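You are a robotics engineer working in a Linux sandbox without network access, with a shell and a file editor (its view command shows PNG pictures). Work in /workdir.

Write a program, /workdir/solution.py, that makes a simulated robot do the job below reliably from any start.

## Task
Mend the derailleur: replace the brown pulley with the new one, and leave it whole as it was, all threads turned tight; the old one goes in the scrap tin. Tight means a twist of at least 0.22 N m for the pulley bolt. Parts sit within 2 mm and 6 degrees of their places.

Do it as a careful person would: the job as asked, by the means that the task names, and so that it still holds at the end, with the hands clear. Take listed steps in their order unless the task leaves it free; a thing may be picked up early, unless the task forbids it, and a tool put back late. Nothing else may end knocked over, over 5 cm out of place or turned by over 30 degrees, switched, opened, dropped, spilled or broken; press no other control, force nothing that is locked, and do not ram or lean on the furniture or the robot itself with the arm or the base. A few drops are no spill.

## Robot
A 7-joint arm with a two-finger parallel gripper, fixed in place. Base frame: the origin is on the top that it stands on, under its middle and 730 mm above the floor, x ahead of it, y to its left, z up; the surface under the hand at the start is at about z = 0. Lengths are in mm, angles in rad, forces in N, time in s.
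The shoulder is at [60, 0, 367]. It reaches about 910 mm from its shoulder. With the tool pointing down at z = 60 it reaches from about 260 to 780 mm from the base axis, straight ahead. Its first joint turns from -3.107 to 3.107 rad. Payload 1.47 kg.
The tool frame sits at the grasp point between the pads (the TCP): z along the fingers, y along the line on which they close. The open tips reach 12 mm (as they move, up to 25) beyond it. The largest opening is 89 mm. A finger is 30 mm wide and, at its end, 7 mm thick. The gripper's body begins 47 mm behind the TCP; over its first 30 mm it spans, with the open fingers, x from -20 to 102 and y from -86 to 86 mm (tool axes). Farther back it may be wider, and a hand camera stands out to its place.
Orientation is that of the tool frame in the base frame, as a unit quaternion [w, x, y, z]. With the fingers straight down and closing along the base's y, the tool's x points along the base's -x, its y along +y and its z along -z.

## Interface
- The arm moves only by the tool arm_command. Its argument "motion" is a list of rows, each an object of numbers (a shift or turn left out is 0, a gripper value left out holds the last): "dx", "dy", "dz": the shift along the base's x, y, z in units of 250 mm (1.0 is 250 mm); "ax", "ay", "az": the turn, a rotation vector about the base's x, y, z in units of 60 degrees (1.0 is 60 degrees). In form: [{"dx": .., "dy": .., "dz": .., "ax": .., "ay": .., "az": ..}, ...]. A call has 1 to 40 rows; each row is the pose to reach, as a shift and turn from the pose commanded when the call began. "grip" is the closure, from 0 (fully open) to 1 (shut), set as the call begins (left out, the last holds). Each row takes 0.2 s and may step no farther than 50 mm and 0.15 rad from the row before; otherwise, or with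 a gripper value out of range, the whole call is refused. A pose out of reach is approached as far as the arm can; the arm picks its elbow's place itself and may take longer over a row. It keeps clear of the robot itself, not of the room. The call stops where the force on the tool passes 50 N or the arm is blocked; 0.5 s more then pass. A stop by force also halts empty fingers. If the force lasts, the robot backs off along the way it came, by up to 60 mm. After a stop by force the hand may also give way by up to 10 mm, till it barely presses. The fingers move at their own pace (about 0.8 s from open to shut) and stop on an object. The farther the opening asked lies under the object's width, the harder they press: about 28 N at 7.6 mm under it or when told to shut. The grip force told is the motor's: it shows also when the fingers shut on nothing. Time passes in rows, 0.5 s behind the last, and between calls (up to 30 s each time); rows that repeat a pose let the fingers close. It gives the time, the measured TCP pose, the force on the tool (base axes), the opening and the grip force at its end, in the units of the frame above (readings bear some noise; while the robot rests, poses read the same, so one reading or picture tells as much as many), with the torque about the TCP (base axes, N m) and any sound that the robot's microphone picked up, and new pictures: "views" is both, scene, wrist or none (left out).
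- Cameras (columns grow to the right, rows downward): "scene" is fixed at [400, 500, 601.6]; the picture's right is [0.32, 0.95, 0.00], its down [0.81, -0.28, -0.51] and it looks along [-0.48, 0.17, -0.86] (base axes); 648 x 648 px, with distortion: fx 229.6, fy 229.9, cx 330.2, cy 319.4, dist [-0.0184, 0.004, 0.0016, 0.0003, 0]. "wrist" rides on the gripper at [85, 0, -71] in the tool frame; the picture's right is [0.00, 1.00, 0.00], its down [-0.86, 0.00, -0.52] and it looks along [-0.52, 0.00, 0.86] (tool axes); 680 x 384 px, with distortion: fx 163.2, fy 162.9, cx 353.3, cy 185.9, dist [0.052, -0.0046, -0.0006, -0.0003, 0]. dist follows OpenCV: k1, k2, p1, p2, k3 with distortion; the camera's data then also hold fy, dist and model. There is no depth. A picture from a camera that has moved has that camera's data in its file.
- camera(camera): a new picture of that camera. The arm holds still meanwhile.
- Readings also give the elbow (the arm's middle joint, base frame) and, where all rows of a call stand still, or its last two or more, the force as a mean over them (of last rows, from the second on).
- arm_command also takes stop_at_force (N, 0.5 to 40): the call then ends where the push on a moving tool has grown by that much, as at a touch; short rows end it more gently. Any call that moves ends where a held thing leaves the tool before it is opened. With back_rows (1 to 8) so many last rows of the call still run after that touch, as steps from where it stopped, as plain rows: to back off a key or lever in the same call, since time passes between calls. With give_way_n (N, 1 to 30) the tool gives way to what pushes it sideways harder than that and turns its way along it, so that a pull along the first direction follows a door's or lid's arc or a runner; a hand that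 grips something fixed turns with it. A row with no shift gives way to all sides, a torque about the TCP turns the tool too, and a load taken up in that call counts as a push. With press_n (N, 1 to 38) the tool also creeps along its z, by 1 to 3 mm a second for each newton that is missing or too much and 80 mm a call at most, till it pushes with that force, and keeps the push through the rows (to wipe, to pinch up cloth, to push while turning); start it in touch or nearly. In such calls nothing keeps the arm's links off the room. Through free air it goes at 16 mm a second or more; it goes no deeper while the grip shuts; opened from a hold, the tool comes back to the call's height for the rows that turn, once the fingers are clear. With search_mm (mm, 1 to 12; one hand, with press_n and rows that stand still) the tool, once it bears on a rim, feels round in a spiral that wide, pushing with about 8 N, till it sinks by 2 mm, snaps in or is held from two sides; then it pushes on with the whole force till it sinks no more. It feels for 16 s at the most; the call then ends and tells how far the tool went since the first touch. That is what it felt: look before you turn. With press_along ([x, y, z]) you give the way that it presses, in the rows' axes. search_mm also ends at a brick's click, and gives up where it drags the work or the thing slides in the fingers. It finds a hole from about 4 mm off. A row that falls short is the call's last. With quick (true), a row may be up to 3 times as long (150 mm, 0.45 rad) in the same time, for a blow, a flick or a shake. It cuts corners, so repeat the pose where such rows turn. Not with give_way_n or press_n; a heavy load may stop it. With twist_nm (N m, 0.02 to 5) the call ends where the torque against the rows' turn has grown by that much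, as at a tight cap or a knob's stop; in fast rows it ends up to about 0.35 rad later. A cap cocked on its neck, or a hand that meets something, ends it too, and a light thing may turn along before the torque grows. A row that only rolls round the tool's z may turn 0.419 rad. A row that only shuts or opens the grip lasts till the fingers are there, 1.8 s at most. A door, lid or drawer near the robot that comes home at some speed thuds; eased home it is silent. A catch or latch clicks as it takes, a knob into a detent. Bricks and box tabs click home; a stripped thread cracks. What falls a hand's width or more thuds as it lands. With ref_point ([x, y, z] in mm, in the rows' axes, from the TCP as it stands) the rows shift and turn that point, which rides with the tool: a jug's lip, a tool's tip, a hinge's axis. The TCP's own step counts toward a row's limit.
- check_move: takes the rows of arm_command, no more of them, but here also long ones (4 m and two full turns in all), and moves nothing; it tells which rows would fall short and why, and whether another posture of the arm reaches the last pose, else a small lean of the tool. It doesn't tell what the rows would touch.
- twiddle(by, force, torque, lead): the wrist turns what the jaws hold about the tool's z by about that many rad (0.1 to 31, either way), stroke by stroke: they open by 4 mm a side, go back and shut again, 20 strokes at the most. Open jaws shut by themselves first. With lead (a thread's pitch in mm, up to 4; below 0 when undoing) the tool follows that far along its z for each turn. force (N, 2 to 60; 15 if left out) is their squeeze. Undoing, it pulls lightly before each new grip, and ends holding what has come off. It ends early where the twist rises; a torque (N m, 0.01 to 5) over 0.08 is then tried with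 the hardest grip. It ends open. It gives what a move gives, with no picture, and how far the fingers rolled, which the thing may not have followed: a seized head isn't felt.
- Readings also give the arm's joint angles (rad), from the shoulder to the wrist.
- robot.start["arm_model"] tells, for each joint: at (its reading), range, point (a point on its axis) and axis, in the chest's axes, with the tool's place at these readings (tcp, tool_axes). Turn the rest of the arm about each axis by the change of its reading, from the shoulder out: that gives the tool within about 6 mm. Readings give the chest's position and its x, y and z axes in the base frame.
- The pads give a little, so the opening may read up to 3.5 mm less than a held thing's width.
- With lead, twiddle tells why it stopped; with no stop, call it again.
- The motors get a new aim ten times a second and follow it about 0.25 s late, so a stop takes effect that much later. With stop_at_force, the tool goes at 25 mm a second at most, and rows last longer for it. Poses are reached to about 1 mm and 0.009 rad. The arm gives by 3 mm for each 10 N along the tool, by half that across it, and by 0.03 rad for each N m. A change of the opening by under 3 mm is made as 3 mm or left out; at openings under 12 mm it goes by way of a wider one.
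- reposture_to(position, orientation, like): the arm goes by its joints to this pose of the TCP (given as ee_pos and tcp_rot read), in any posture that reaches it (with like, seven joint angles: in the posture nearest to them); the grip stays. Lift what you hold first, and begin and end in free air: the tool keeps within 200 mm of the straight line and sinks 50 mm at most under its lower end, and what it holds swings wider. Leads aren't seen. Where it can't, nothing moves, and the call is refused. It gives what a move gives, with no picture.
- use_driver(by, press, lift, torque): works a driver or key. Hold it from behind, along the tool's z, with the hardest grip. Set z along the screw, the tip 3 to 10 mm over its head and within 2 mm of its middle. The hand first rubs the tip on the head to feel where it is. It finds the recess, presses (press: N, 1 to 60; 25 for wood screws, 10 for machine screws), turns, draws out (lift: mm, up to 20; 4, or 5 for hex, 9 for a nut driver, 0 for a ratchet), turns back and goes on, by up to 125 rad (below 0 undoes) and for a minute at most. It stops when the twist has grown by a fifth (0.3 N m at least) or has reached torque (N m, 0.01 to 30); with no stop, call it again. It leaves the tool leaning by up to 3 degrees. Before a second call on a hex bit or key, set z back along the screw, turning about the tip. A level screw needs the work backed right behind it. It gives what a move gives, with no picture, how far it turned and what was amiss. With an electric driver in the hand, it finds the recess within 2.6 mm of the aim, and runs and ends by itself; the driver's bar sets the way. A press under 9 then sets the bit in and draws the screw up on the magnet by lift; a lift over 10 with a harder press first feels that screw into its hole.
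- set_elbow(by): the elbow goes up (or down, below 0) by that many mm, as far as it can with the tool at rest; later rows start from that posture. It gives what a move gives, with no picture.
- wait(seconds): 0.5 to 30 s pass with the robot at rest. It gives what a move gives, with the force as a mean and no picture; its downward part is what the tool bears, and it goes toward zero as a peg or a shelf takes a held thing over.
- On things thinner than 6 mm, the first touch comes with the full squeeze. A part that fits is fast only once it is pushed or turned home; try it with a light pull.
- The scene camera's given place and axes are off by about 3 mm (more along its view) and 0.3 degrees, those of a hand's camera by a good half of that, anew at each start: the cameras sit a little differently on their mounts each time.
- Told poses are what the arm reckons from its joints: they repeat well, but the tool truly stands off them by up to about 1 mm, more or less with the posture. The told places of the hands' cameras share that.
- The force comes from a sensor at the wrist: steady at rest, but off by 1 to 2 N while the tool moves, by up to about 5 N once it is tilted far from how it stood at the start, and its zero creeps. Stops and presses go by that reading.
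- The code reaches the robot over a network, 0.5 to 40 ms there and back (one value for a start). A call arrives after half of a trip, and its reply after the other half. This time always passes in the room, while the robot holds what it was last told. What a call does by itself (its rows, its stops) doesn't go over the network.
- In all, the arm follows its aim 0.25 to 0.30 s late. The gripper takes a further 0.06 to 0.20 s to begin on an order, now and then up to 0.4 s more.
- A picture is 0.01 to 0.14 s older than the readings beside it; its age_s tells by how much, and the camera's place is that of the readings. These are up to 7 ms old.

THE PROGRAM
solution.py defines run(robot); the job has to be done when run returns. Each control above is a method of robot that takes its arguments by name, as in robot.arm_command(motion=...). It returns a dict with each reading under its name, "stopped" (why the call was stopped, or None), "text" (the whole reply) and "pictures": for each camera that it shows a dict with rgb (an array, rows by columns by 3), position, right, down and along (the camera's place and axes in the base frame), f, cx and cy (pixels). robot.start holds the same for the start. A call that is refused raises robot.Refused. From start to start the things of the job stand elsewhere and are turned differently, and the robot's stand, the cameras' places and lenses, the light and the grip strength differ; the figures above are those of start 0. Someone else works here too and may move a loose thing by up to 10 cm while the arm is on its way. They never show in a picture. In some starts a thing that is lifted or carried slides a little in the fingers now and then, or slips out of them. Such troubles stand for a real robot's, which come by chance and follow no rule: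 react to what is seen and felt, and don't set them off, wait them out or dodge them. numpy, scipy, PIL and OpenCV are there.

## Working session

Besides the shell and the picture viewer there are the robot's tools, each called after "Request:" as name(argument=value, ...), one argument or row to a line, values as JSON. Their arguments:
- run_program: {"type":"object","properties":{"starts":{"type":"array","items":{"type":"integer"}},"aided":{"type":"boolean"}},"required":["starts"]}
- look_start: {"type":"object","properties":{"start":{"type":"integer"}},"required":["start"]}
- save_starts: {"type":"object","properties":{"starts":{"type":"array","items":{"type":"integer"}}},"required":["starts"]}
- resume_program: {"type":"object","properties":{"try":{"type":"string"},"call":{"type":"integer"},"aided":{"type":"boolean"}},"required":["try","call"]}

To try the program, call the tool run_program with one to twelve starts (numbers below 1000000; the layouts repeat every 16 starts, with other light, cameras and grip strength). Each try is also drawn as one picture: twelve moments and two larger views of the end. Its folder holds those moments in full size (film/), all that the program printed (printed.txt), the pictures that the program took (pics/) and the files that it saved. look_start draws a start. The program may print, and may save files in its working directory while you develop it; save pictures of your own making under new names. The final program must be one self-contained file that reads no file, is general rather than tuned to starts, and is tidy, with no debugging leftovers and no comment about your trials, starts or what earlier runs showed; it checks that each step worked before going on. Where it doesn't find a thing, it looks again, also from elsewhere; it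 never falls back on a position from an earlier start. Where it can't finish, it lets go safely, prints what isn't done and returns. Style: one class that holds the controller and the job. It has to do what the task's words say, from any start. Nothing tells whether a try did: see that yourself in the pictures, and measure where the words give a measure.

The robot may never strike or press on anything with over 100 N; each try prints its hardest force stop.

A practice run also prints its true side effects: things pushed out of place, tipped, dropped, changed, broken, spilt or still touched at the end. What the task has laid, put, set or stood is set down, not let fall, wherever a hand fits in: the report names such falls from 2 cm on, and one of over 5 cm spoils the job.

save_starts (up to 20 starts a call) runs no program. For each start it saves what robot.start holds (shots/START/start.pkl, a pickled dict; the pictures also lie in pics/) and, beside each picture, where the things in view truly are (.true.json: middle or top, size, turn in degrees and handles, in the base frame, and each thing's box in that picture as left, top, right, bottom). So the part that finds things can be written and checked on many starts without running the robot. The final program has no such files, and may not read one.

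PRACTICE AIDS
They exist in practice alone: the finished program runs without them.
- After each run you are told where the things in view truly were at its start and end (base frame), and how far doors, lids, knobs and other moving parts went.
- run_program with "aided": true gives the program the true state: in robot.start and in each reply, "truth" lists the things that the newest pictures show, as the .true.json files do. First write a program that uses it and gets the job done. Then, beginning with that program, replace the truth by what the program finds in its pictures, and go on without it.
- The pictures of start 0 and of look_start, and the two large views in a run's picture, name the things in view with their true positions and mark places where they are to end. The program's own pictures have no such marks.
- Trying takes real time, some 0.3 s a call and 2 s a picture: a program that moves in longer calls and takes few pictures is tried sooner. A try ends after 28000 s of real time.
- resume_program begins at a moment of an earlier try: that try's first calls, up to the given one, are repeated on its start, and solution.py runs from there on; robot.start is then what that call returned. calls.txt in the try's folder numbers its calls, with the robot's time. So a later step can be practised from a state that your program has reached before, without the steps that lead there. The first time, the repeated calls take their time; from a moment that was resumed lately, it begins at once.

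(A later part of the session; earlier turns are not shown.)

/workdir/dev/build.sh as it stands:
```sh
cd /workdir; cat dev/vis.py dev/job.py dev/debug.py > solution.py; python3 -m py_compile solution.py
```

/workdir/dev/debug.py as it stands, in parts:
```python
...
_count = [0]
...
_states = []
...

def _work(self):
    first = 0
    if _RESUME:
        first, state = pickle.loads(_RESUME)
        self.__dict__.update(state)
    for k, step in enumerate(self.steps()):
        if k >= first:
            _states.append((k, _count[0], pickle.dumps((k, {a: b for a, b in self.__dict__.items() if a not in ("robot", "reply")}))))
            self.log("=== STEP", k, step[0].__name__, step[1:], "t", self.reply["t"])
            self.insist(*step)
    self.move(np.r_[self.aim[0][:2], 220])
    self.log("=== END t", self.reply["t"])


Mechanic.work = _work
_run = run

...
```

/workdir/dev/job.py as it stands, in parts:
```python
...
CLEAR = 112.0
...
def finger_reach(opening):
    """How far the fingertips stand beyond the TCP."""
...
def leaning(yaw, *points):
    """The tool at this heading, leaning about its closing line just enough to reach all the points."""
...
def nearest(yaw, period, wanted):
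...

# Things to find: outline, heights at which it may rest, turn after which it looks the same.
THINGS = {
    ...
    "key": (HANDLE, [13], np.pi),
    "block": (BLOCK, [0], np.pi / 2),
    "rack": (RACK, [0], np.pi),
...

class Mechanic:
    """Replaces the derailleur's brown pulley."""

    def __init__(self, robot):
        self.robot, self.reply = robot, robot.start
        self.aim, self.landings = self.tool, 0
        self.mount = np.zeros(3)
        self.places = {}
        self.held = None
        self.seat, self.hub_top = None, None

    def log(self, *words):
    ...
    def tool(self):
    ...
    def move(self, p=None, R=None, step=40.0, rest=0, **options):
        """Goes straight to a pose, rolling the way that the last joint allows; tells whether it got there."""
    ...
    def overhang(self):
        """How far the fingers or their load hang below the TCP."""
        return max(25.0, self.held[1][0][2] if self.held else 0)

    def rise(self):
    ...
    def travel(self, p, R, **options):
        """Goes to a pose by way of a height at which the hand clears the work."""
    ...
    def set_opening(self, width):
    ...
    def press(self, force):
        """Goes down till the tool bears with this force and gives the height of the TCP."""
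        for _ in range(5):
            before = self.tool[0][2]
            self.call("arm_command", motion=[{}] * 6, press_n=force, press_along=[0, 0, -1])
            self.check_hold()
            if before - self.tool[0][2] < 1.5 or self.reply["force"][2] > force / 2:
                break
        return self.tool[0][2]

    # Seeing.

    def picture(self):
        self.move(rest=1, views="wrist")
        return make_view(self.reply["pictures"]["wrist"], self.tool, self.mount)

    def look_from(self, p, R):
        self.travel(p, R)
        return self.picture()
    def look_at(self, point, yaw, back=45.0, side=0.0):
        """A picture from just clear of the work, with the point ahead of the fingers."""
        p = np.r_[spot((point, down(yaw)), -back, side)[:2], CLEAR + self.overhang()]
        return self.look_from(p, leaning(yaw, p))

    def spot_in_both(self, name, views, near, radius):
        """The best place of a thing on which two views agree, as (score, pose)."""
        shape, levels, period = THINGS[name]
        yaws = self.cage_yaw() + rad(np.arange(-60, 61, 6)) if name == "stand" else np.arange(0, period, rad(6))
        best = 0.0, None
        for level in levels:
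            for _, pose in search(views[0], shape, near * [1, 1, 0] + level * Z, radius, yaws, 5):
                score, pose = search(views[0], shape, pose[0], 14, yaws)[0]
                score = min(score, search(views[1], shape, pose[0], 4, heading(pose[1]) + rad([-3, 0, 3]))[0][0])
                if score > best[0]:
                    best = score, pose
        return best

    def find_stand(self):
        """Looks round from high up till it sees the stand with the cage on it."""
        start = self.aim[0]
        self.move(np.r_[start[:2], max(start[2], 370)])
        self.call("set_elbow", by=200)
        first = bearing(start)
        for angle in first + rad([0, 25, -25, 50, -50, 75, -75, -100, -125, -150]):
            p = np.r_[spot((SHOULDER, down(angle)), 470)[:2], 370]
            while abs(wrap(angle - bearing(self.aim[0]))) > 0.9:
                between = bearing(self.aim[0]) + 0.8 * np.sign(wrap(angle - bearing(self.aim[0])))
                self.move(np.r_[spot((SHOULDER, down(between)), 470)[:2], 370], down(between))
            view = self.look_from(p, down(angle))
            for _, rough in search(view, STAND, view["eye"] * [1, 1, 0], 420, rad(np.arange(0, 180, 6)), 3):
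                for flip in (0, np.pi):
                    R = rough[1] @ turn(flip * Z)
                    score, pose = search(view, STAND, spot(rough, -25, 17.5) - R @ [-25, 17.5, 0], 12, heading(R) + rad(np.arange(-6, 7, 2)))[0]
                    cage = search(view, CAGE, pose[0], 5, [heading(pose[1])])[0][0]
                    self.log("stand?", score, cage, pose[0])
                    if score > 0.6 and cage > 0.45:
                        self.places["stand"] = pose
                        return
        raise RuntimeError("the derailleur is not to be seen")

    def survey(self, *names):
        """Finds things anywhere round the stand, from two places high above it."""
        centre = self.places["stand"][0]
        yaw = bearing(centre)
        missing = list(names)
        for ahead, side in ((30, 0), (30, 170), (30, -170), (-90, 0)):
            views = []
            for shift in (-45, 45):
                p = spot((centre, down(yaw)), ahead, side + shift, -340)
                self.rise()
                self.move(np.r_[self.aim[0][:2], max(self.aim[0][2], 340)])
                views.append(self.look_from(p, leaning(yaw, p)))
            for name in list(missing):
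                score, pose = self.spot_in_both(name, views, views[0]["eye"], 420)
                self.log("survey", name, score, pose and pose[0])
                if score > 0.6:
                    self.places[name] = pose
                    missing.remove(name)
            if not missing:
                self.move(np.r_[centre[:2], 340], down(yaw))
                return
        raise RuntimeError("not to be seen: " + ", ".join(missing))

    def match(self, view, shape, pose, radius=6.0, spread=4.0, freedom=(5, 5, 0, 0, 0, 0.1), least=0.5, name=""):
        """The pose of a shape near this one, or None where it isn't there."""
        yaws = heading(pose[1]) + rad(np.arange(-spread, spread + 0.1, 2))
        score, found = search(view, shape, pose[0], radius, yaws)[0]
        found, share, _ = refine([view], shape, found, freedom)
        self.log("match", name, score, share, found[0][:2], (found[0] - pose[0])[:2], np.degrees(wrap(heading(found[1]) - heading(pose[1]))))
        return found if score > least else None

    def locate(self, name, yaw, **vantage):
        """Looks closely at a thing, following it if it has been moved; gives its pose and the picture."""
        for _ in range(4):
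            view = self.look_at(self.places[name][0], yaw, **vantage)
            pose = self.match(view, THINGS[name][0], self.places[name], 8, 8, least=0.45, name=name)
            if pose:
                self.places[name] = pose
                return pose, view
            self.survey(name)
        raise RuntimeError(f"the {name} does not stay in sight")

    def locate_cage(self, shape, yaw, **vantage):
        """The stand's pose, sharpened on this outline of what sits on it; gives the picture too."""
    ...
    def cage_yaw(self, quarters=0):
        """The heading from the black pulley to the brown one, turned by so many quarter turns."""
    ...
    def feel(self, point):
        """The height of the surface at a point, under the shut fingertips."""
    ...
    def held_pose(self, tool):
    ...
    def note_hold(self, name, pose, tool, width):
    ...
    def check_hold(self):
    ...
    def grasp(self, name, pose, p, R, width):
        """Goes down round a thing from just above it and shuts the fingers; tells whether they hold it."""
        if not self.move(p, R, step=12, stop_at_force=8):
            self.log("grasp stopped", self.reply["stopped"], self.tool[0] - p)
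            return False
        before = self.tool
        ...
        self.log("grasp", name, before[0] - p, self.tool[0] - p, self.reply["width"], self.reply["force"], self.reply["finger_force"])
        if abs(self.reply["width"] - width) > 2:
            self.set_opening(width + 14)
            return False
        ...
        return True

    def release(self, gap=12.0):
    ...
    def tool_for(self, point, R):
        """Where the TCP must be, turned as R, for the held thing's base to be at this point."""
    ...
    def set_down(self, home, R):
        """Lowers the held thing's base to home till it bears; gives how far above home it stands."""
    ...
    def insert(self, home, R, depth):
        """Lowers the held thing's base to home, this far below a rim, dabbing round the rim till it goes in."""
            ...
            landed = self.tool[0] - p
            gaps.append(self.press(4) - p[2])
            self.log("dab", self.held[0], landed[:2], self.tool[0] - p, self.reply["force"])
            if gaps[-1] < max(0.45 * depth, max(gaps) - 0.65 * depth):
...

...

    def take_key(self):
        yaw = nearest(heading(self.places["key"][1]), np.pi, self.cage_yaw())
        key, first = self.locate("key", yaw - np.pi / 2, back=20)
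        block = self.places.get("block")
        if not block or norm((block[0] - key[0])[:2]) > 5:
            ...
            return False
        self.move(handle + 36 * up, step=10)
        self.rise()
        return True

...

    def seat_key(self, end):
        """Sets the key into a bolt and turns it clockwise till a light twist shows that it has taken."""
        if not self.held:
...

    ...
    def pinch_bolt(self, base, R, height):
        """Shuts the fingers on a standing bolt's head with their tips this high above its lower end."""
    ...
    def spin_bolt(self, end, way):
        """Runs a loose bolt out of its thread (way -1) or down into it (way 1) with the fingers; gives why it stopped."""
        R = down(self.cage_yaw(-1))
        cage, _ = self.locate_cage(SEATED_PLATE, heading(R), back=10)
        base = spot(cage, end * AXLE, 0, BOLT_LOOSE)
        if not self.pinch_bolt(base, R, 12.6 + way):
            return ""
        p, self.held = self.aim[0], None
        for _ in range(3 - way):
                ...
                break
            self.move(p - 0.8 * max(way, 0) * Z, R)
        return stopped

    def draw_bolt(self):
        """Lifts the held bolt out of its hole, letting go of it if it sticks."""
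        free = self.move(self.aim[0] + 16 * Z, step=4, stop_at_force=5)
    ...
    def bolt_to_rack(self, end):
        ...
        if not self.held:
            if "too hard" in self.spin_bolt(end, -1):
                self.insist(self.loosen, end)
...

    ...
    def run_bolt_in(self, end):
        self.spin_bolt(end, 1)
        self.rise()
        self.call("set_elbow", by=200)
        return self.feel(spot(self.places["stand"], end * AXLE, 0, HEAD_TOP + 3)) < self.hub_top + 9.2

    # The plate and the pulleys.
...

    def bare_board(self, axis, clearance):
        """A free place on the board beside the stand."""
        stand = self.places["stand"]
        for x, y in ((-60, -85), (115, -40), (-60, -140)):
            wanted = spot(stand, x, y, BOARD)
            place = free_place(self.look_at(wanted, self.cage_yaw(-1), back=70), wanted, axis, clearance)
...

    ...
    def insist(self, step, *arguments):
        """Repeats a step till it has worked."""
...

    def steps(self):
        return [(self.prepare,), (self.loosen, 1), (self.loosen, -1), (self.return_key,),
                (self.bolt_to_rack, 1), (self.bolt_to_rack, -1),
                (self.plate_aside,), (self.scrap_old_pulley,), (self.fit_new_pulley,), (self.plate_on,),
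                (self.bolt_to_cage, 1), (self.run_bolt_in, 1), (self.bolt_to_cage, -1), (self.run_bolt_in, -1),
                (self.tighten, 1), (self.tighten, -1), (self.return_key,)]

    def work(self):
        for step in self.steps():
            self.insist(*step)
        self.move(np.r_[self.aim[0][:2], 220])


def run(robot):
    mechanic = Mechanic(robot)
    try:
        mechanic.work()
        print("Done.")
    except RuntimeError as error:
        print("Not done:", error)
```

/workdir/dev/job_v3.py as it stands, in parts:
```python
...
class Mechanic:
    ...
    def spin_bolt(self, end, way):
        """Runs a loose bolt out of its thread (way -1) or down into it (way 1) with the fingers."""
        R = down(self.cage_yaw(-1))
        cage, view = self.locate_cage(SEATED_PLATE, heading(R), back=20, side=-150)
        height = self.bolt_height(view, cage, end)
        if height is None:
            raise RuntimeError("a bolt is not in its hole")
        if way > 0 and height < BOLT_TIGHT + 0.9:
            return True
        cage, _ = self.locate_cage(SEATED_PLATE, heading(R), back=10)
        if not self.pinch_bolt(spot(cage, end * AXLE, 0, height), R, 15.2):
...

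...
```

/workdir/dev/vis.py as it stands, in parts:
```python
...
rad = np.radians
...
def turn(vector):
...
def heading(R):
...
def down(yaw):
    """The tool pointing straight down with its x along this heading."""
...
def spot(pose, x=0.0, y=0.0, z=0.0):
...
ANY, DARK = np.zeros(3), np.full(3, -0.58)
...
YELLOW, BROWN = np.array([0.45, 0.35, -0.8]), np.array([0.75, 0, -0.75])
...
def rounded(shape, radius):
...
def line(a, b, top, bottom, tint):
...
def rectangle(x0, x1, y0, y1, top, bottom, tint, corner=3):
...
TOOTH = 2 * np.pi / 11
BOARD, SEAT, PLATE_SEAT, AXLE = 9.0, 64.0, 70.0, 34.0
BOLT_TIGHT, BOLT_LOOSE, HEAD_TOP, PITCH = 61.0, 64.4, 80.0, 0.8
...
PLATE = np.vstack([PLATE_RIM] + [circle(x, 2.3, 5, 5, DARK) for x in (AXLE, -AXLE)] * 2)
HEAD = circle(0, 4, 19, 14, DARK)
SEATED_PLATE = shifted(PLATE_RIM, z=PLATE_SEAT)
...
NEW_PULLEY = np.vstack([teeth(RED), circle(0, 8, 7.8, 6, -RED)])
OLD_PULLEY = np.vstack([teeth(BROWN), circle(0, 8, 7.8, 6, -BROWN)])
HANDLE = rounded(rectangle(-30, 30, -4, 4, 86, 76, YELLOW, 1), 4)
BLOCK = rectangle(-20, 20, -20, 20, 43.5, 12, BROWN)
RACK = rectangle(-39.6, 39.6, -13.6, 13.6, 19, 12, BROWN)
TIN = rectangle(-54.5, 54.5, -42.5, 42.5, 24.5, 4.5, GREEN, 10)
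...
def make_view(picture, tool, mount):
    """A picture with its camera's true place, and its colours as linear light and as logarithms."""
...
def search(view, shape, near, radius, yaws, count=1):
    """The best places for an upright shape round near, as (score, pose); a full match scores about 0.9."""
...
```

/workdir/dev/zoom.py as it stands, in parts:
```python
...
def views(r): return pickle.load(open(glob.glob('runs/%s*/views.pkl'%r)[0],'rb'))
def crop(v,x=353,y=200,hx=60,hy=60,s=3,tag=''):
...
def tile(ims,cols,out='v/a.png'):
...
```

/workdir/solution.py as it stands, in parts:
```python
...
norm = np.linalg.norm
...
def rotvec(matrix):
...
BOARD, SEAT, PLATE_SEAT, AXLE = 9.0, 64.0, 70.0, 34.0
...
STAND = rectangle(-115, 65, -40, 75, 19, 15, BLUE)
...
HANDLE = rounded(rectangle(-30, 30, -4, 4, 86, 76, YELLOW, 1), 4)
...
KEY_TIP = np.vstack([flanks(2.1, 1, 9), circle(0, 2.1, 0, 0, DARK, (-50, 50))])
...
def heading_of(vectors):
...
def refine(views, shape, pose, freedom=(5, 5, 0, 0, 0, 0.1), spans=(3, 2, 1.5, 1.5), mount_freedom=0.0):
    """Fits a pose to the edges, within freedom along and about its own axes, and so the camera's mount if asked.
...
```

```bash
cd /workdir; python3 - <<'EOF'
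s=open('dev/job.py').read()
def rep(a,b,n=1):
    global s
    assert s.count(a)==n,(a,s.count(a))
    s=s.replace(a,b)
rep('''        self.places = {}
''','''        self.places, self.misses = {}, 0
''')
rep('''        return self.tool[0][2]

    # Seeing.
''','''        return self.tool[0][2]

    def creep(self, lowest):
        """Goes slowly down to this height or to the lightest touch and gives the height of the TCP."""
        self.move(np.r_[self.aim[0][:2], lowest], step=0.6, stop_at_force=2.5)
        self.check_hold()
        return self.tool[0][2]

    # Seeing.
''')
rep('''        """A picture from just clear of the work, with the point ahead of the fingers."""
        p = np.r_[spot((point, down(yaw)), -back, side)[:2], CLEAR + self.overhang()]
''','''        """A picture from just clear of the work, with the point ahead of the fingers; from elsewhere after a miss."""
        point = spot((point, down(2.4 * self.misses)), 12 * min(self.misses, 1))
        p = np.r_[spot((point, down(yaw)), -back, side)[:2], CLEAR + self.overhang()]
''')
rep('''        return found if score > least else None
''','''        self.misses += score <= least
        return found if score > least else None
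''')
rep('''if abs(self.reply["width"] - width) > 2:
            self.set_opening(width + 14)''','''if abs(self.reply["width"] - width) > 1.6:
            self.set_opening(width + 14)''')
rep('''            gaps.append(self.press(4) - p[2])
''','''            gaps.append((self.creep(p[2] - 2) if self.held[0] == "bolt" else self.press(4)) - p[2])
''')
rep('''        """Runs a loose bolt out of its thread (way -1) or down into it (way 1) with the fingers; gives why it stopped."""
        R = down(self.cage_yaw(-1))
        cage, _ = self.locate_cage(SEATED_PLATE, heading(R), back=10)
        base = spot(cage, end * AXLE, 0, BOLT_LOOSE)
        if not self.pinch_bolt(base, R, 12.6 + way):
            return ""
''','''        """Runs a loose bolt out of its thread (way -1) or down into it (way 1) with the fingers.

        Gives why the turning stopped, or None where there was no upright bolt to turn."""
        R = down(self.cage_yaw(-1))
        cage, view = self.locate_cage(SEATED_PLATE, heading(R), back=10)
        base = spot(cage, end * AXLE, 0, BOLT_LOOSE)
        if not self.match(view, HEAD, (base - 1.7 * Z, cage[1]), 2.5, 0, least=0.72, name="head") or not self.pinch_bolt(base, R, 12.6 + way):
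            return None
''')
rep('''            self.move(p - 0.8 * max(way, 0) * Z, R)
        return stopped
''','''            self.move(p - 0.8 * max(way, 0) * Z, R)
        if not self.held:
            self.set_opening(18)
        return stopped
''')
rep('''if "too hard" in self.spin_bolt(end, -1):''','''if "too hard" in (self.spin_bolt(end, -1) or ""):''')
rep('''        self.spin_bolt(end, 1)
        self.rise()
        self.call("set_elbow", by=200)
        return self.feel(spot(self.places["stand"], end * AXLE, 0, HEAD_TOP + 3)) < self.hub_top + 9.2
''','''        if self.spin_bolt(end, 1) is None:
            return False
        self.rise()
        self.call("set_elbow", by=200)
        return 6.3 < self.feel(spot(self.places["stand"], end * AXLE, 0, HEAD_TOP + 3)) - self.hub_top < 9.2
''')
i=s.index('    def steps(self):')
s=s[:i]+'''    def steps(self):
        """What is to be done, as (words, step, its arguments)."""
        ends = (("brown pulley's", 1), ("black pulley's", -1))
        return [("find the parts", self.prepare),
                *((f"loosen the {whose} bolt", self.loosen, end) for whose, end in ends),
                ("put the key by", self.return_key),
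                *((f"take the {whose} bolt out", self.bolt_to_rack, end) for whose, end in ends),
                ("take the plate off", self.plate_aside),
                ("put the brown pulley in the tin", self.scrap_old_pulley),
                ("fit the new pulley", self.fit_new_pulley),
                ("put the plate back", self.plate_on),
                *((f"{words} the {whose} bolt", step, end) for whose, end in ends
                  for words, step in (("insert", self.bolt_to_cage), ("run in", self.run_bolt_in))),
                *((f"tighten the {whose} bolt", self.tighten, end) for whose, end in ends),
                ("put the key back", self.return_key)]

    def lay_aside(self):
        """Sets whatever is held down on the bare board."""
        place, R = self.bare_board(AXLE * down(self.cage_yaw())[:, 0], 33), down(self.cage_yaw())
        self.travel(self.tool_for(place + 30 * Z, R), R)
        self.set_down(place, R)
        self.release()
        return True

    def let_go(self):
        """Empties the hand, by the best way that works, when the job cannot go on."""
        for way in (self.return_key, self.lay_aside):
            if self.held and (self.held[0] == "key" or way == self.lay_aside):
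                try:
                    self.insist(way)
                except (RuntimeError, self.robot.Refused) as error:
                    print("Could not put the load down:", error)

    def work(self):
        steps = self.steps()
        try:
            while steps:
                self.misses = 0
                self.insist(*steps[0][1:])
                steps.pop(0)
            print("The pulley is replaced and both bolts are tight.")
        except (RuntimeError, self.robot.Refused) as error:
            print("Stopped:", error)
            print("Not done:", "; ".join(step[0] for step in steps))
            self.let_go()
        self.move(np.r_[self.aim[0][:2], max(self.aim[0][2], 220)])


def run(robot):
    Mechanic(robot).work()
'''
open('dev/job.py','w').write(s)

s=open('dev/debug.py').read()
i=s.index('def _work(self):'); j=s.index('_run = run')
s=s[:i]+'''_steps, _insist, _work = Mechanic.steps, Mechanic.insist, Mechanic.work


def _logged_steps(self):
    first, steps = 0, _steps(self)
    if _RESUME:
        first, state = pickle.loads(_RESUME)
        self.__dict__.update(state)

    def logged(k, step, *arguments):
        seen = []

        def call():
            if not seen:
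                seen.append(1)
                _states.append((k, _count[0], pickle.dumps((k, {a: b for a, b in self.__dict__.items() if a not in ("robot", "reply")}))))
                self.log("=== STEP", k, step.__name__, arguments, "t", self.reply["t"])
            done = step(*arguments)
            if done and k == len(steps) - 1:
                self.log("=== END t", self.reply["t"])
            return done
        call.__name__ = step.__name__
        return call
    return [(s[0], logged(k, *s[1:])) for k, s in enumerate(steps) if k >= first]


Mechanic.steps = _logged_steps
'''+s[j:]
open('dev/debug.py','w').write(s)
EOF
sh dev/build.sh; python3 -c "import solution"; cat dev/build.sh
```

```text
cd /workdir; cat dev/vis.py dev/job.py dev/debug.py > solution.py; python3 -m py_compile solution.py
```

Request:
run_program(
  starts=[62,71],
  aided=true,
)

```text
start 62: the program ran to its end; ended at 1025 s after 385 calls; force stops 0; side effects: none; picture: runs/028_start62/film.png
truly, at the start (base frame, mm): black pulley middle [268.0, 524.0, 68.0], turned 135.0 degrees; new pulley middle [194.0, 739.0, 23.0], turned 135.0 degrees; cage plate middle [244.0, 548.0, 77.0], turned 135.0 degrees; pulley bolt middle [268.0, 524.0, 70.0], turned 135.0 degrees; pulley bolt middle [220.0, 572.0, 70.0], turned 135.0 degrees; brown pulley middle [220.0, 572.0, 68.0], turned 135.0 degrees; scrap tin top [456.0, 449.0, 13.0], turned 135.0 degrees; derailleur leaflet middle [155.0, 269.0, 133.0], turned 145.0 degrees; scrap tin middle [456.0, 449.0, 21.0], turned 135.0 degrees
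truly, at the end (base frame, mm): black pulley middle [268.0, 526.0, 68.0], turned 135.0 degrees; new pulley middle [220.0, 574.0, 68.0], turned 137.0 degrees; cage plate middle [244.0, 550.0, 77.0], turned 135.0 degrees; pulley bolt middle [220.0, 574.0, 70.0], turned 81.0 degrees; brown pulley middle [455.0, 449.0, 17.0], turned 35.0 degrees; scrap tin top [456.0, 449.0, 13.0], turned 135.0 degrees; tee handle hex key middle [83.0, 669.0, 58.0], turned 135.0 degrees; repair board middle [272.0, 577.0, 22.0], turned 135.0 degrees; clamped derailleur middle [250.0, 519.0, 38.0], turned 135.0 degrees; derailleur leaflet middle [155.0, 269.0, 133.0], turned 145.0 degrees
The pulley is replaced and both bolts are tight.

start 71: the program ran to its end; ended at 1062 s after 395 calls; force stops 0; side effects: none; picture: runs/028_start71/film.png
truly, at the start (base frame, mm): black pulley middle [339.0, 453.0, 68.0], turned 135.0 degrees; new pulley middle [265.0, 668.0, 23.0], turned 135.0 degrees; cage plate middle [314.0, 477.0, 77.0], turned 135.0 degrees; brown pulley middle [290.0, 501.0, 68.0], turned 135.0 degrees; scrap tin top [527.0, 379.0, 13.0], turned 135.0 degrees; tee handle hex key middle [153.0, 599.0, 58.0], turned 135.0 degrees; derailleur leaflet middle [178.0, 226.0, 133.0], turned 141.0 degrees; clamped derailleur middle [320.0, 447.0, 38.0], turned 135.0 degrees; repair board middle [343.0, 506.0, 22.0], turned 135.0 degrees
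truly, at the end (base frame, mm): black pulley middle [339.0, 454.0, 68.0], turned 131.0 degrees; new pulley middle [291.0, 502.0, 68.0], turned 136.0 degrees; cage plate middle [314.0, 478.0, 77.0], turned 134.0 degrees; brown pulley middle [527.0, 379.0, 17.0], turned 35.0 degrees; scrap tin top [527.0, 379.0, 13.0], turned 135.0 degrees; tee handle hex key middle [152.0, 598.0, 58.0], turned 135.0 degrees; repair board middle [343.0, 506.0, 22.0], turned 135.0 degrees; clamped derailleur middle [320.0, 448.0, 38.0], turned 135.0 degrees; derailleur leaflet middle [178.0, 226.0, 133.0], turned 141.0 degrees
The pulley is replaced and both bolts are tight.
```

```bash
cd /workdir; python3 dev/sum.py 028; grep -h "dab bolt\|feel\|match head" runs/028*/log.txt | cut -c1-120
```

```text
028_start62 F20.10 /3: K1 /4: B3 /5: B2 /8: N1 /9: P1 /10: B1 /12: B1 /16: K1 END 1024.30
028_start71 F28.50 /3: K1 /4: B1 /5: B1 /8: N1 /9: R(pick_plate) survey P1 /10: B1 /12: B1 /16: K1 END 1060.70
86/15 match head 0.96 1.00 [220.8 573.3] [0.85 0.28] 0.00
102/16 dab bolt [0.38 -0.16] [-0.12 -0.06 5.79] [0.00 -0.10 0.10]
105/16 dab bolt [-0.62 1.34] [-0.82 0.24 5.39] [0.00 -0.30 0.20]
108/16 dab bolt [-0.12 -1.06] [-0.02 -1.06 -1.31] [-0.20 -0.20 0.30]
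115/18 match head 0.96 1.00 [268.5 525.5] [0.40 0.97] -0.00
131/19 dab bolt [0.76 -0.54] [0.36 -0.14 6.04] [0.00 -0.10 -0.10]
134/19 dab bolt [-0.64 0.66] [-0.84 0.06 -0.46] [0.00 -0.20 0.80]
201/31 feel [268.0 524.0 72.0] 71.79 [-0.60 -1.60 4.30]
207/31 feel [220.2 572.4 72.0] 72.09 [-0.80 -3.10 5.80]
233/35 feel [220.8 572.8 75.0] 74.59 [-0.20 -1.40 5.00]
239/35 feel [268.4 524.2 75.0] 74.69 [-0.20 -0.50 2.90]
257/38 dab bolt [0.09 0.36] [0.09 -0.04 -0.60] [0.10 -1.20 -0.10]
262/39 match head 0.93 0.75 [218.9 573.0] [-0.84 -0.41] 0.00
278/39 feel [219.3 573.0 83.0] 79.89 [-0.30 -1.20 2.70]
296/42 dab bolt [-0.49 -0.02] [-0.59 0.08 0.00] [-0.30 -0.40 0.70]
301/43 match head 0.94 0.75 [267.4 524.2] [-0.85 -1.04] -0.00
317/43 feel [267.2 524.6 83.0] 80.19 [-0.40 -1.00 2.70]
86/15 match head 0.97 1.00 [290.8 501.1] [0.88 0.35] 0.00
102/16 dab bolt [-0.23 -0.10] [-0.03 -0.20 0.93] [-0.10 -0.10 0.00]
109/18 match head 0.97 1.00 [338.3 453.9] [0.15 1.41] -0.00
127/19 dab bolt [-0.35 0.63] [-0.55 0.23 -0.06] [0.00 0.10 -0.20]
194/31 feel [339.7 454.8 72.0] 71.09 [-0.90 -0.60 5.00]
200/31 feel [289.9 501.0 72.0] 71.29 [-1.20 -2.90 5.90]
243/40 feel [289.6 500.4 75.0] 73.69 [-0.70 -1.50 5.10]
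249/40 feel [338.0 452.6 75.0] 73.49 [-1.10 -2.00 5.80]
267/43 dab bolt [0.16 -0.38] [0.36 0.12 -0.10] [0.40 0.20 0.00]
272/44 match head 0.95 0.80 [288.7 500.6] [-0.97 -0.62] 0.00
289/44 feel [289.0 500.8 83.0] 79.09 [-0.60 -1.20 3.90]
307/47 dab bolt [0.48 0.21] [-0.52 -0.19 -0.20] [0.00 0.00 -1.00]
312/48 match head 0.95 0.70 [337.6 452.3] [-0.45 -1.13] 0.00
329/48 feel [336.9 453.1 83.0] 79.29 [-0.10 -0.50 4.30]
```

```bash
cd /workdir; tail -12 runs/016_start37/log.txt | cut -c1-150; python3 - <<'EOF'
import sys; sys.path.insert(0,'dev')
from zoom import *
V=views('016_start37'); print(len(V))
tile([crop(V[i],340,192,340,192,1,str(i)) for i in range(8,min(len(V),12))],2)
EOF
```

```text
23/7 match key again 0.99 0.83 [155.1 528.7] [0.91 0.60] -0.15
23/7 key lean [0.03 0.03 1.00] [154.5 528.7 94.8]
26/7 grasp key [0.23 0.49 -0.30] [0.23 0.39 -0.40] 15.50 [-0.10 0.00 0.20] 27.90
26/7    hold key [0.11 0.01 83.6] [-0.32 0.15 0.12]
29/7    STOP arm_command stopped in row 12: the held thing left the tool; the commanded pose is now the measured one [194.5 497.5 196.1] [-0.20 0.10 0
29/7    SOUND heard: thud
29/7 SLIP the key slipped out of the fingers [194.5 497.5 196.1]
32/9 match key 0.05 0.00 [162.1 531.7] [7.94 3.62] -7.69
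38/11 survey key 0.51 [388.7 520.9 13.0]
44/13 survey key 0.44 [417.2 501.1 13.0]
50/15 survey key 0.58 [359.3 540.2 13.0]
56/17 survey key 0.56 [274.6 276.2 13.0]
18
```

View /workdir/v/a.png

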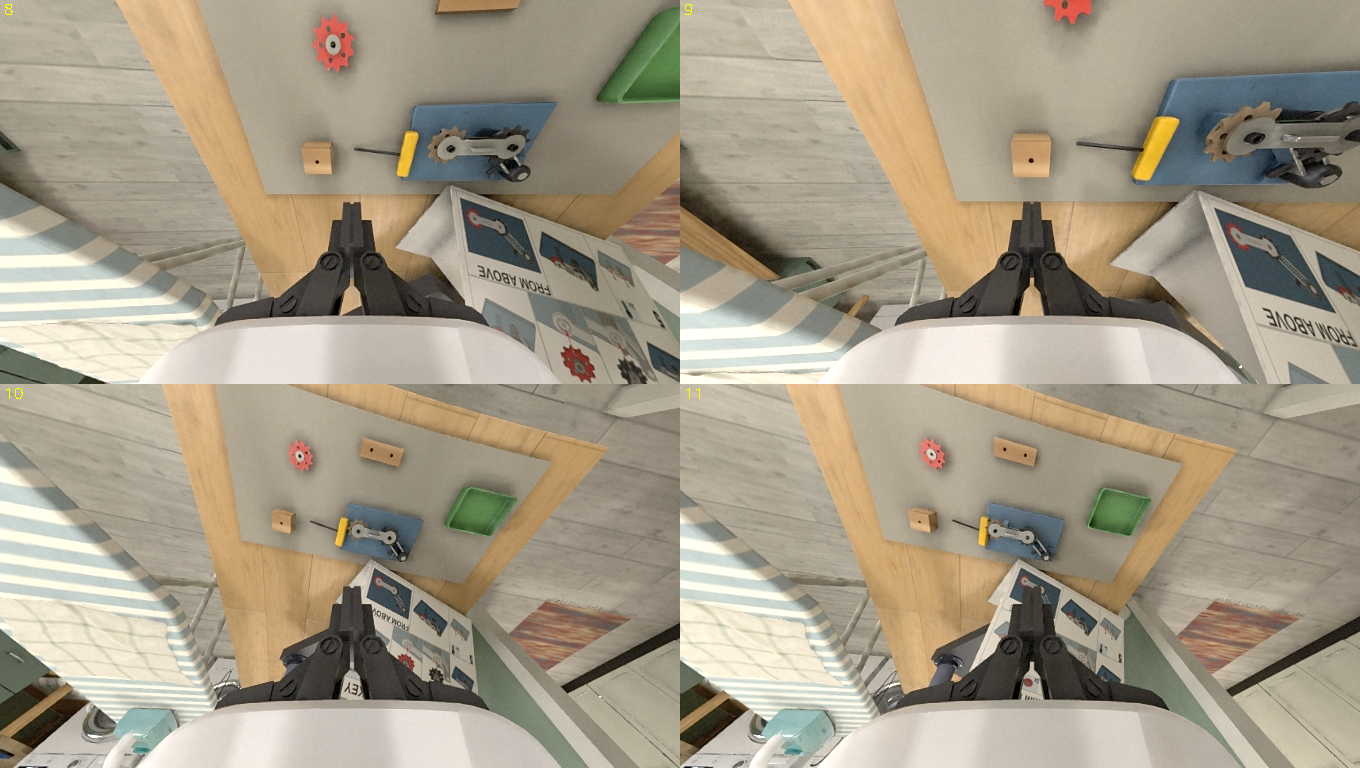

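```bash
cd /workdir; python3 - <<'EOF'
s=open('dev/vis.py').read()
s=s.replace('''BLOCK = rectangle''','''FALLEN_KEY = np.vstack([rounded(rectangle(-5, 5, -30, 30, 12, 4, YELLOW, 1), 4),
                        line((25, -2.6), (75, -2.6), 7, 7, DARK), line((75, 2.6), (25, 2.6), 7, 7, DARK)])
BLOCK = rectangle''')
open('dev/vis.py','w').write(s)
EOF
cat > dev/t16.py <<'EOF'
import sys,time; sys.path.insert(0,'dev')
from zoom import *
from vis import *
V=views('016_start37'); W=[make_view(v['pic'],v['tool'],v['mount']) for v in V]
yaws=np.arange(0,2*np.pi,rad(6))
def both(views,shape,levels):
    out=[]
    for level in levels:
        for _,pose in search(views[0],shape,views[0]['eye']*[1,1,0]+level*Z,420,yaws,5):
            s,pose=search(views[0],shape,pose[0],14,yaws)[0]
            s2=search(views[1],shape,pose[0],4,heading(pose[1])+rad([-3,0,3]))[0][0]
            out.append((round(min(s,s2),2),pose[0].round(0).tolist(),round(np.degrees(heading(pose[1])))))
    return sorted(out,reverse=True)
for a in (10,12,14,16):
    t=time.time(); o=both(W[a:a+2],FALLEN_KEY,[9,19,0]); print(a,o[:5],round(time.time()-t,1))
print([ (i,v['tool'][0].round(0).tolist()) for i,v in enumerate(V)][:10])
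print('absent',both(W[1:3],FALLEN_KEY,[9,19,0])[:3])
EOF
python3 dev/t16.py
```

```text
10 [(0.96, [245.0, 432.0, 9.0], 126), (0.96, [245.0, 428.0, 0.0], 126), (0.95, [250.0, 433.0, 19.0], 126), (0.56, [417.0, 484.0, 0.0], 138), (0.53, [407.0, 511.0, 19.0], 42)] 3.1
12 [(0.62, [238.0, 442.0, 0.0], 132), (0.61, [683.0, 341.0, 9.0], -132), (0.61, [679.0, 344.0, 19.0], -132), (0.6, [688.0, 339.0, 0.0], -132), (0.6, [250.0, 442.0, 19.0], 132)] 3.0
14 [(0.96, [251.0, 433.0, 9.0], 132), (0.96, [250.0, 425.0, 0.0], 126), (0.96, [249.0, 437.0, 19.0], 132), (0.58, [569.0, 216.0, 9.0], 132), (0.58, [559.0, 226.0, 19.0], 132)] 3.0
16 [(0.94, [249.0, 437.0, 9.0], 132), (0.94, [249.0, 437.0, 0.0], 132), (0.92, [250.0, 436.0, 19.0], 132), (0.6, [143.0, 414.0, 19.0], -138), (0.57, [173.0, 521.0, 9.0], -48)] 3.0
[(0, [144.0, 464.0, 370.0]), (1, [294.0, 456.0, 341.0]), (2, [370.0, 408.0, 340.0]), (3, [331.0, 393.0, 137.0]), (4, [300.0, 420.0, 137.0]), (5, [301.0, 391.0, 137.0]), (6, [137.0, 515.0, 137.0]), (7, [154.0, 528.0, 138.0]), (8, [194.0, 498.0, 196.0]), (9, [140.0, 514.0, 137.0])]
absent [(0.53, [111.0, 535.0, 19.0], 36), (0.53, [104.0, 535.0, 9.0], 36), (0.53, [98.0, 535.0, 0.0], 36)]
```

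```bash
cd /workdir; grep -h " survey " runs/02[2-8]*/log.txt | awk '{n=$3; s=$4; if ($4=="pulley"){s=$5}; print n, s}' | python3 -c "
import sys,collections,numpy as np
d=collections.defaultdict(list)
for l in sys.stdin:
    a,b=l.split(); d[a].append(float(b))
for k,v in d.items(): print(k,len(v),sorted(v)[:8])"
python3 - <<'EOF'
s=open('dev/job.py').read()
def rep(a,b,n=1):
    global s
    assert s.count(a)==n,(a,s.count(a))
    s=s.replace(a,b)
rep('''    "block": (BLOCK''','''    "fallen key": (FALLEN_KEY, [BOARD], 2 * np.pi),
    "block": (BLOCK''')
rep('''max(25.0, self.held[1][0][2] if self.held else 0)''','''max(25.0, norm(self.held[1][0]) if self.held else 0)''')
rep('''(self.creep(p[2] - 2) if self.held[0] == "bolt" else self.press(4))''','''(self.creep(p[2] - 2) if self.held[0] in ("bolt", "fallen key") else self.press(4))''')
rep('''    def take_key(self):
''','''    def take_key(self):
        if "key" not in self.places:
            self.recover_key()
''')
rep('''        self.move(handle + 36 * up, step=10)
''','''        del self.places["key"]
        self.move(handle + 36 * up, step=10)
''')
rep('''    def seat_key(self, end):
''','''    def grip_fallen_key(self, lean):
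        """Takes the lying key by the ends of its handle, the hand leaning this far over from behind it."""
        key = self.places["fallen key"]
        yaw = heading(key[1]) if lean else nearest(heading(key[1]), np.pi, heading_of(key[0] - self.places["stand"][0]))
        self.set_opening(89)
        views = [self.locate("fallen key", yaw, back=20, side=side)[1] for side in (-40, 40)]
        key = refine(views, FALLEN_KEY, self.places["fallen key"], (8, 8, 10, 0.1, 0.2, 0.1), (5, 3, 2, 1.5, 1.5))[0]
        handle, yaw = spot(key, z=8), nearest(heading(key[1]), np.pi, yaw)
        self.log("fallen", handle, np.degrees(rotvec(turn(-heading(key[1]) * Z) @ key[1])))
        R = down(yaw) @ turn(lean * Y) if lean else leaning(yaw, handle, handle + 150 * Z)
        p = handle - R @ [-15 * np.sin(lean), 0, finger_reach(68) - 4.5]
        self.travel(p + 25 * Z, R, stop_at_force=8)
        return self.grasp("fallen key", (spot(key, 81, 0, 8), key[1] @ turn(-np.pi / 2 * Y)), p, R, 67.5)

    def lay_key_ready(self):
        """Moves the lying key to where the leaning hand has room behind it."""
        stand = self.places["stand"]
        place = self.bare_board(40 * stand[1][:, 0], 26, ((-70, -95),))
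        if not self.held:
            self.insist(self.grip_fallen_key, 0)
        R = stand[1] @ turn(-np.pi / 2 * Y) @ self.held[1][1].T
        tip = spot((place, stand[1]), 50, 0, 8)
        self.travel(self.tool_for(tip + 30 * Z, R), R)
        if self.set_down(tip, R) > 8:
            return False
        self.places["fallen key"] = spot((place, stand[1]), -31), stand[1]
        self.release(21)
        return True

    def stand_key_up(self):
        """Picks the key with the hand leaning one way and sets it in its block with the hand leaning the other."""
        block, _ = self.locate("block", self.cage_yaw(), back=45, side=45)
        if not self.held:
            self.insist(self.grip_fallen_key, rad(45))
        R = turn(self.cage_yaw(1) * Z) @ self.held[1][1].T
        view = self.look_from(self.tool_for(spot(block, z=44 + 16), R), R)
        tip, upright = self.held_pose(view["tool"])
        seen = self.match(view, KEY_TIP, (tip, upright), 6, 0, (2, 2, 0, 0, 0, 0), least=0.75, name="tip")
        if seen:
            self.note_hold("fallen key", (seen[0], upright), view["tool"], self.held[2])
        if not self.insert(spot(block, z=13), R, 31):
            return False
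        self.places["key"] = spot(block, z=13), self.places["stand"][1]
        self.release(21)
        self.move(self.aim[0] + 100 * Z)
        return True

    def recover_key(self):
        """Gets a key that has slipped out of the fingers back into its block, unless it fell in there."""
        block, view = self.locate("block", self.cage_yaw(-1), back=20)
        key = self.match(view, HANDLE, (spot(block, z=13), self.places["stand"][1]), 8, 30, least=0.7, name="key in block")
        if key:
            self.places["key"] = key
            return
        self.survey("fallen key")
        self.insist(self.lay_key_ready)
        self.insist(self.stand_key_up)

    def seat_key(self, end):
''')
rep('''    def bare_board(self, axis, clearance):
        """A free place on the board beside the stand."""
        stand = self.places["stand"]
        for x, y in ((-60, -85), (115, -40), (-60, -140)):
''','''    def bare_board(self, axis, clearance, wishes=((-60, -85), (115, -40), (-60, -140))):
        """A free place on the board near one of these places beside the stand."""
        stand = self.places["stand"]
        for x, y in wishes:
''')
rep('''                if score > 0.6:
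                    self.places[name] = pose''','''                if score > 0.68:
                    self.places[name] = pose''')
open('dev/job.py','w').write(s)
EOF
cat > dev/exp.py <<'EOF'


def _exp(self):
    self.insist(self.prepare)
    self.log("=== STEP 1 x")
    rng = np.random.default_rng(int(abs(self.places["stand"][0][0]) * 10))
    for k in range(2):
        self.insist(self.take_key)
        stand = self.places["stand"]
        R = down(self.cage_yaw(-rng.uniform(0, 1)))
        self.travel(spot(stand, rng.uniform(90, 160), rng.uniform(-30, 30), 192), R)
        self.set_opening(30)
        self.held = None
        self.picture()
        self.log("=== dropped")
        self.insist(self.return_key)
    self.picture()


Mechanic.work = _exp
EOF
sh dev/build.sh; cat dev/exp.py >> solution.py
```

```text
key 18 [0.92, 0.93, 0.93, 0.94, 0.94, 0.94, 0.94, 0.94]
rack 18 [0.83, 0.87, 0.87, 0.87, 0.87, 0.89, 0.9, 0.9]
tin 18 [0.87, 0.91, 0.91, 0.92, 0.92, 0.92, 0.92, 0.92]
new 18 [0.67, 0.7, 0.7, 0.71, 0.71, 0.71, 0.72, 0.72]
plate 4 [0.32, 0.67, 0.7, 0.74]
```

```bash
cd /workdir; cat > dev/t17.py <<'EOF'
import sys,time; sys.path.insert(0,'dev')
from zoom import *
from vis import *
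import re
from multiprocessing import Pool
TH={"key": (HANDLE, [13], np.pi),"block": (BLOCK, [0], np.pi / 2),"rack": (RACK, [0], np.pi),"tin": (TIN, [BOARD], np.pi),"new": (NEW_PULLEY, [19, BOARD], TOOTH),"old": (OLD_PULLEY, [BOARD, 19], TOOTH),"plate": (PLATE, [BOARD, 19], np.pi),"fallen":(FALLEN_KEY,[9],2*np.pi)}
def one(d):
    cv2.setNumThreads(1)
    V=views(d[5:]); a=int(re.search(r'/(\d+) survey',open(d+'/log.txt').read())[1])
    W=[make_view(v['pic'],v['tool'],v['mount']) for v in V[a-1:a+1]]; res={}
    for n,(shape,levels,period) in TH.items():
        yaws=np.arange(0,period,rad(6)); out=[]
        for level in levels:
            for _,pose in search(W[0],shape,W[0]['eye']*[1,1,0]+level*Z,420,yaws,5):
                s,pose=search(W[0],shape,pose[0],14,yaws)[0]
                out.append((min(s,search(W[1],shape,pose[0],4,heading(pose[1])+rad([-3,0,3]))[0][0]),pose[0]))
        out.sort(key=lambda o:-o[0]); res[n]=(out[0][0],max([o[0] for o in out if norm((o[1]-out[0][1])[:2])>30] or [0]))
    return res
ds=sorted(glob.glob('runs/020*')+glob.glob('runs/025*')+glob.glob('runs/017*'))
R=Pool(4).map(one,ds)
for n in TH:
    a=np.array([r[n] for r in R]); print(n,'best',np.percentile(a[:,0],[0,10,50,100]).round(2),'second',np.percentile(a[:,1],[50,90,100]).round(2))
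EOF
nproc; time python3 dev/t17.py
```

```text
2
key best [0.91 0.92 0.94 0.96] second [0.52 0.62 0.75]
block best [0.49 0.55 0.63 0.73] second [0.5  0.54 0.61]
rack best [0.81 0.86 0.9  0.94] second [0.59 0.66 0.73]
tin best [0.87 0.89 0.92 0.96] second [0.4  0.45 0.45]
new best [0.64 0.68 0.73 0.78] second [0.31 0.37 0.41]
old best [0.64 0.67 0.72 0.77] second [0.31 0.37 0.38]
plate best [0.31 0.38 0.47 0.52] second [0.34 0.42 0.45]
fallen best [0.47 0.51 0.54 0.62] second [0.51 0.53 0.56]
real	1m21.569s
user	2m39.618s
sys	0m1.613s
```

```bash
cd /workdir; python3 - <<'EOF'
s=open('dev/job.py').read()
def rep(a,b,n=1):
    global s
    assert s.count(a)==n,(a,s.count(a))
    s=s.replace(a,b)
i=s.index('# Things to find'); j=s.index('class Mechanic')
s=s[:i]+'''# Things to find: outline, heights at which it may rest, turn after which it looks the same, least score from afar.
THINGS = {
    "stand": (STAND, [0], 2 * np.pi, 0.6),
    "key": (HANDLE, [13], np.pi, 0.8),
    "fallen key": (FALLEN_KEY, [BOARD], 2 * np.pi, 0.75),
    "block": (BLOCK, [0], np.pi / 2, 0.65),
    "rack": (RACK, [0], np.pi, 0.75),
    "tin": (TIN, [BOARD], np.pi, 0.65),
    "new pulley": (NEW_PULLEY, [19, BOARD], TOOTH, 0.52),
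    "old pulley": (OLD_PULLEY, [BOARD, 19], TOOTH, 0.52),
    "plate": (PLATE, [BOARD, 19], np.pi, 0.57),
}


'''+s[j:]
i=s.index('    def spot_in_both'); j=s.index('    def find_stand')
s=s[:i]+'''    def spot_in_both(self, name, views):
        """The best place of a thing on which two views agree, or None."""
        shape, levels, period, least = THINGS[name]
        yaws = self.cage_yaw() + rad(np.arange(-60, 61, 6)) if name == "stand" else np.arange(0, period, rad(6))
        taken = [pose[0] for other, pose in self.places.items() if other != name and "pulley" in other]
        best = None
        for level in levels:
            for _, pose in search(views[0], shape, views[0]["eye"] * [1, 1, 0] + level * Z, 420, yaws, 5):
                score, pose = search(views[0], shape, pose[0], 14, yaws)[0]
                score = min(score, search(views[1], shape, pose[0], 4, heading(pose[1]) + rad([-3, 0, 3]))[0][0])
                if score > least and all(norm((pose[0] - p)[:2]) > 20 for p in taken):
                    best, least = pose, score
        self.log("survey", name, least, best and best[0])
        return best

'''+s[j:]
rep('''    def survey(self, *names):''','''    def survey(self, *names, first=0):''')
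rep('''        for ahead, side in ((30, 0), (30, 170), (30, -170), (-90, 0)):''','''        for ahead, side in np.roll([(30, 0), (30, 170), (30, -170), (-90, 0)], -first, 0):''')
rep('''                score, pose = self.spot_in_both(name, views, views[0]["eye"], 420)
                self.log("survey", name, score, pose and pose[0])
                if score > 0.68:
''','''                pose = self.spot_in_both(name, views)
                if pose:
''')
rep('''        for _ in range(4):
            view = self.look_at(self.places[name][0], yaw, **vantage)''','''        for attempt in range(5):
            view = self.look_at(self.places[name][0], yaw, **vantage)''')
rep('''            self.survey(name)
''','''            self.survey(name, first=attempt)
''')
open('dev/job.py','w').write(s)
EOF
sh dev/build.sh; cat dev/exp.py >> solution.py
```

```text
(no output)
```

Request:
run_program(
  starts=[62],
  aided=true,
)

```text
start 62: the program ran to its end; ended at 365 s after 228 calls; force stops 0; side effects: none; picture: runs/029_start62/film.png
truly, at the start (base frame, mm): black pulley middle [268.0, 524.0, 68.0], turned 135.0 degrees; new pulley middle [194.0, 739.0, 23.0], turned 135.0 degrees; cage plate middle [244.0, 548.0, 77.0], turned 135.0 degrees; pulley bolt middle [268.0, 524.0, 70.0], turned 135.0 degrees; pulley bolt middle [220.0, 572.0, 70.0], turned 135.0 degrees; brown pulley middle [220.0, 572.0, 68.0], turned 135.0 degrees; scrap tin top [456.0, 449.0, 13.0], turned 135.0 degrees; derailleur leaflet middle [155.0, 269.0, 133.0], turned 145.0 degrees; scrap tin middle [456.0, 449.0, 21.0], turned 135.0 degrees
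truly, at the end (base frame, mm): black pulley middle [268.0, 524.0, 68.0], turned 135.0 degrees; new pulley middle [194.0, 739.0, 23.0], turned 135.0 degrees; cage plate middle [244.0, 548.0, 77.0], turned 135.0 degrees; brown pulley middle [220.0, 572.0, 68.0], turned 135.0 degrees; scrap tin top [456.0, 449.0, 13.0], turned 135.0 degrees; tee handle hex key middle [34.0, 630.0, 23.0], turned 89.0 degrees; repair board middle [272.0, 576.0, 22.0], turned 135.0 degrees; clamped derailleur middle [249.0, 518.0, 38.0], turned 135.0 degrees; derailleur leaflet middle [155.0, 269.0, 133.0], turned 145.0 degrees
```

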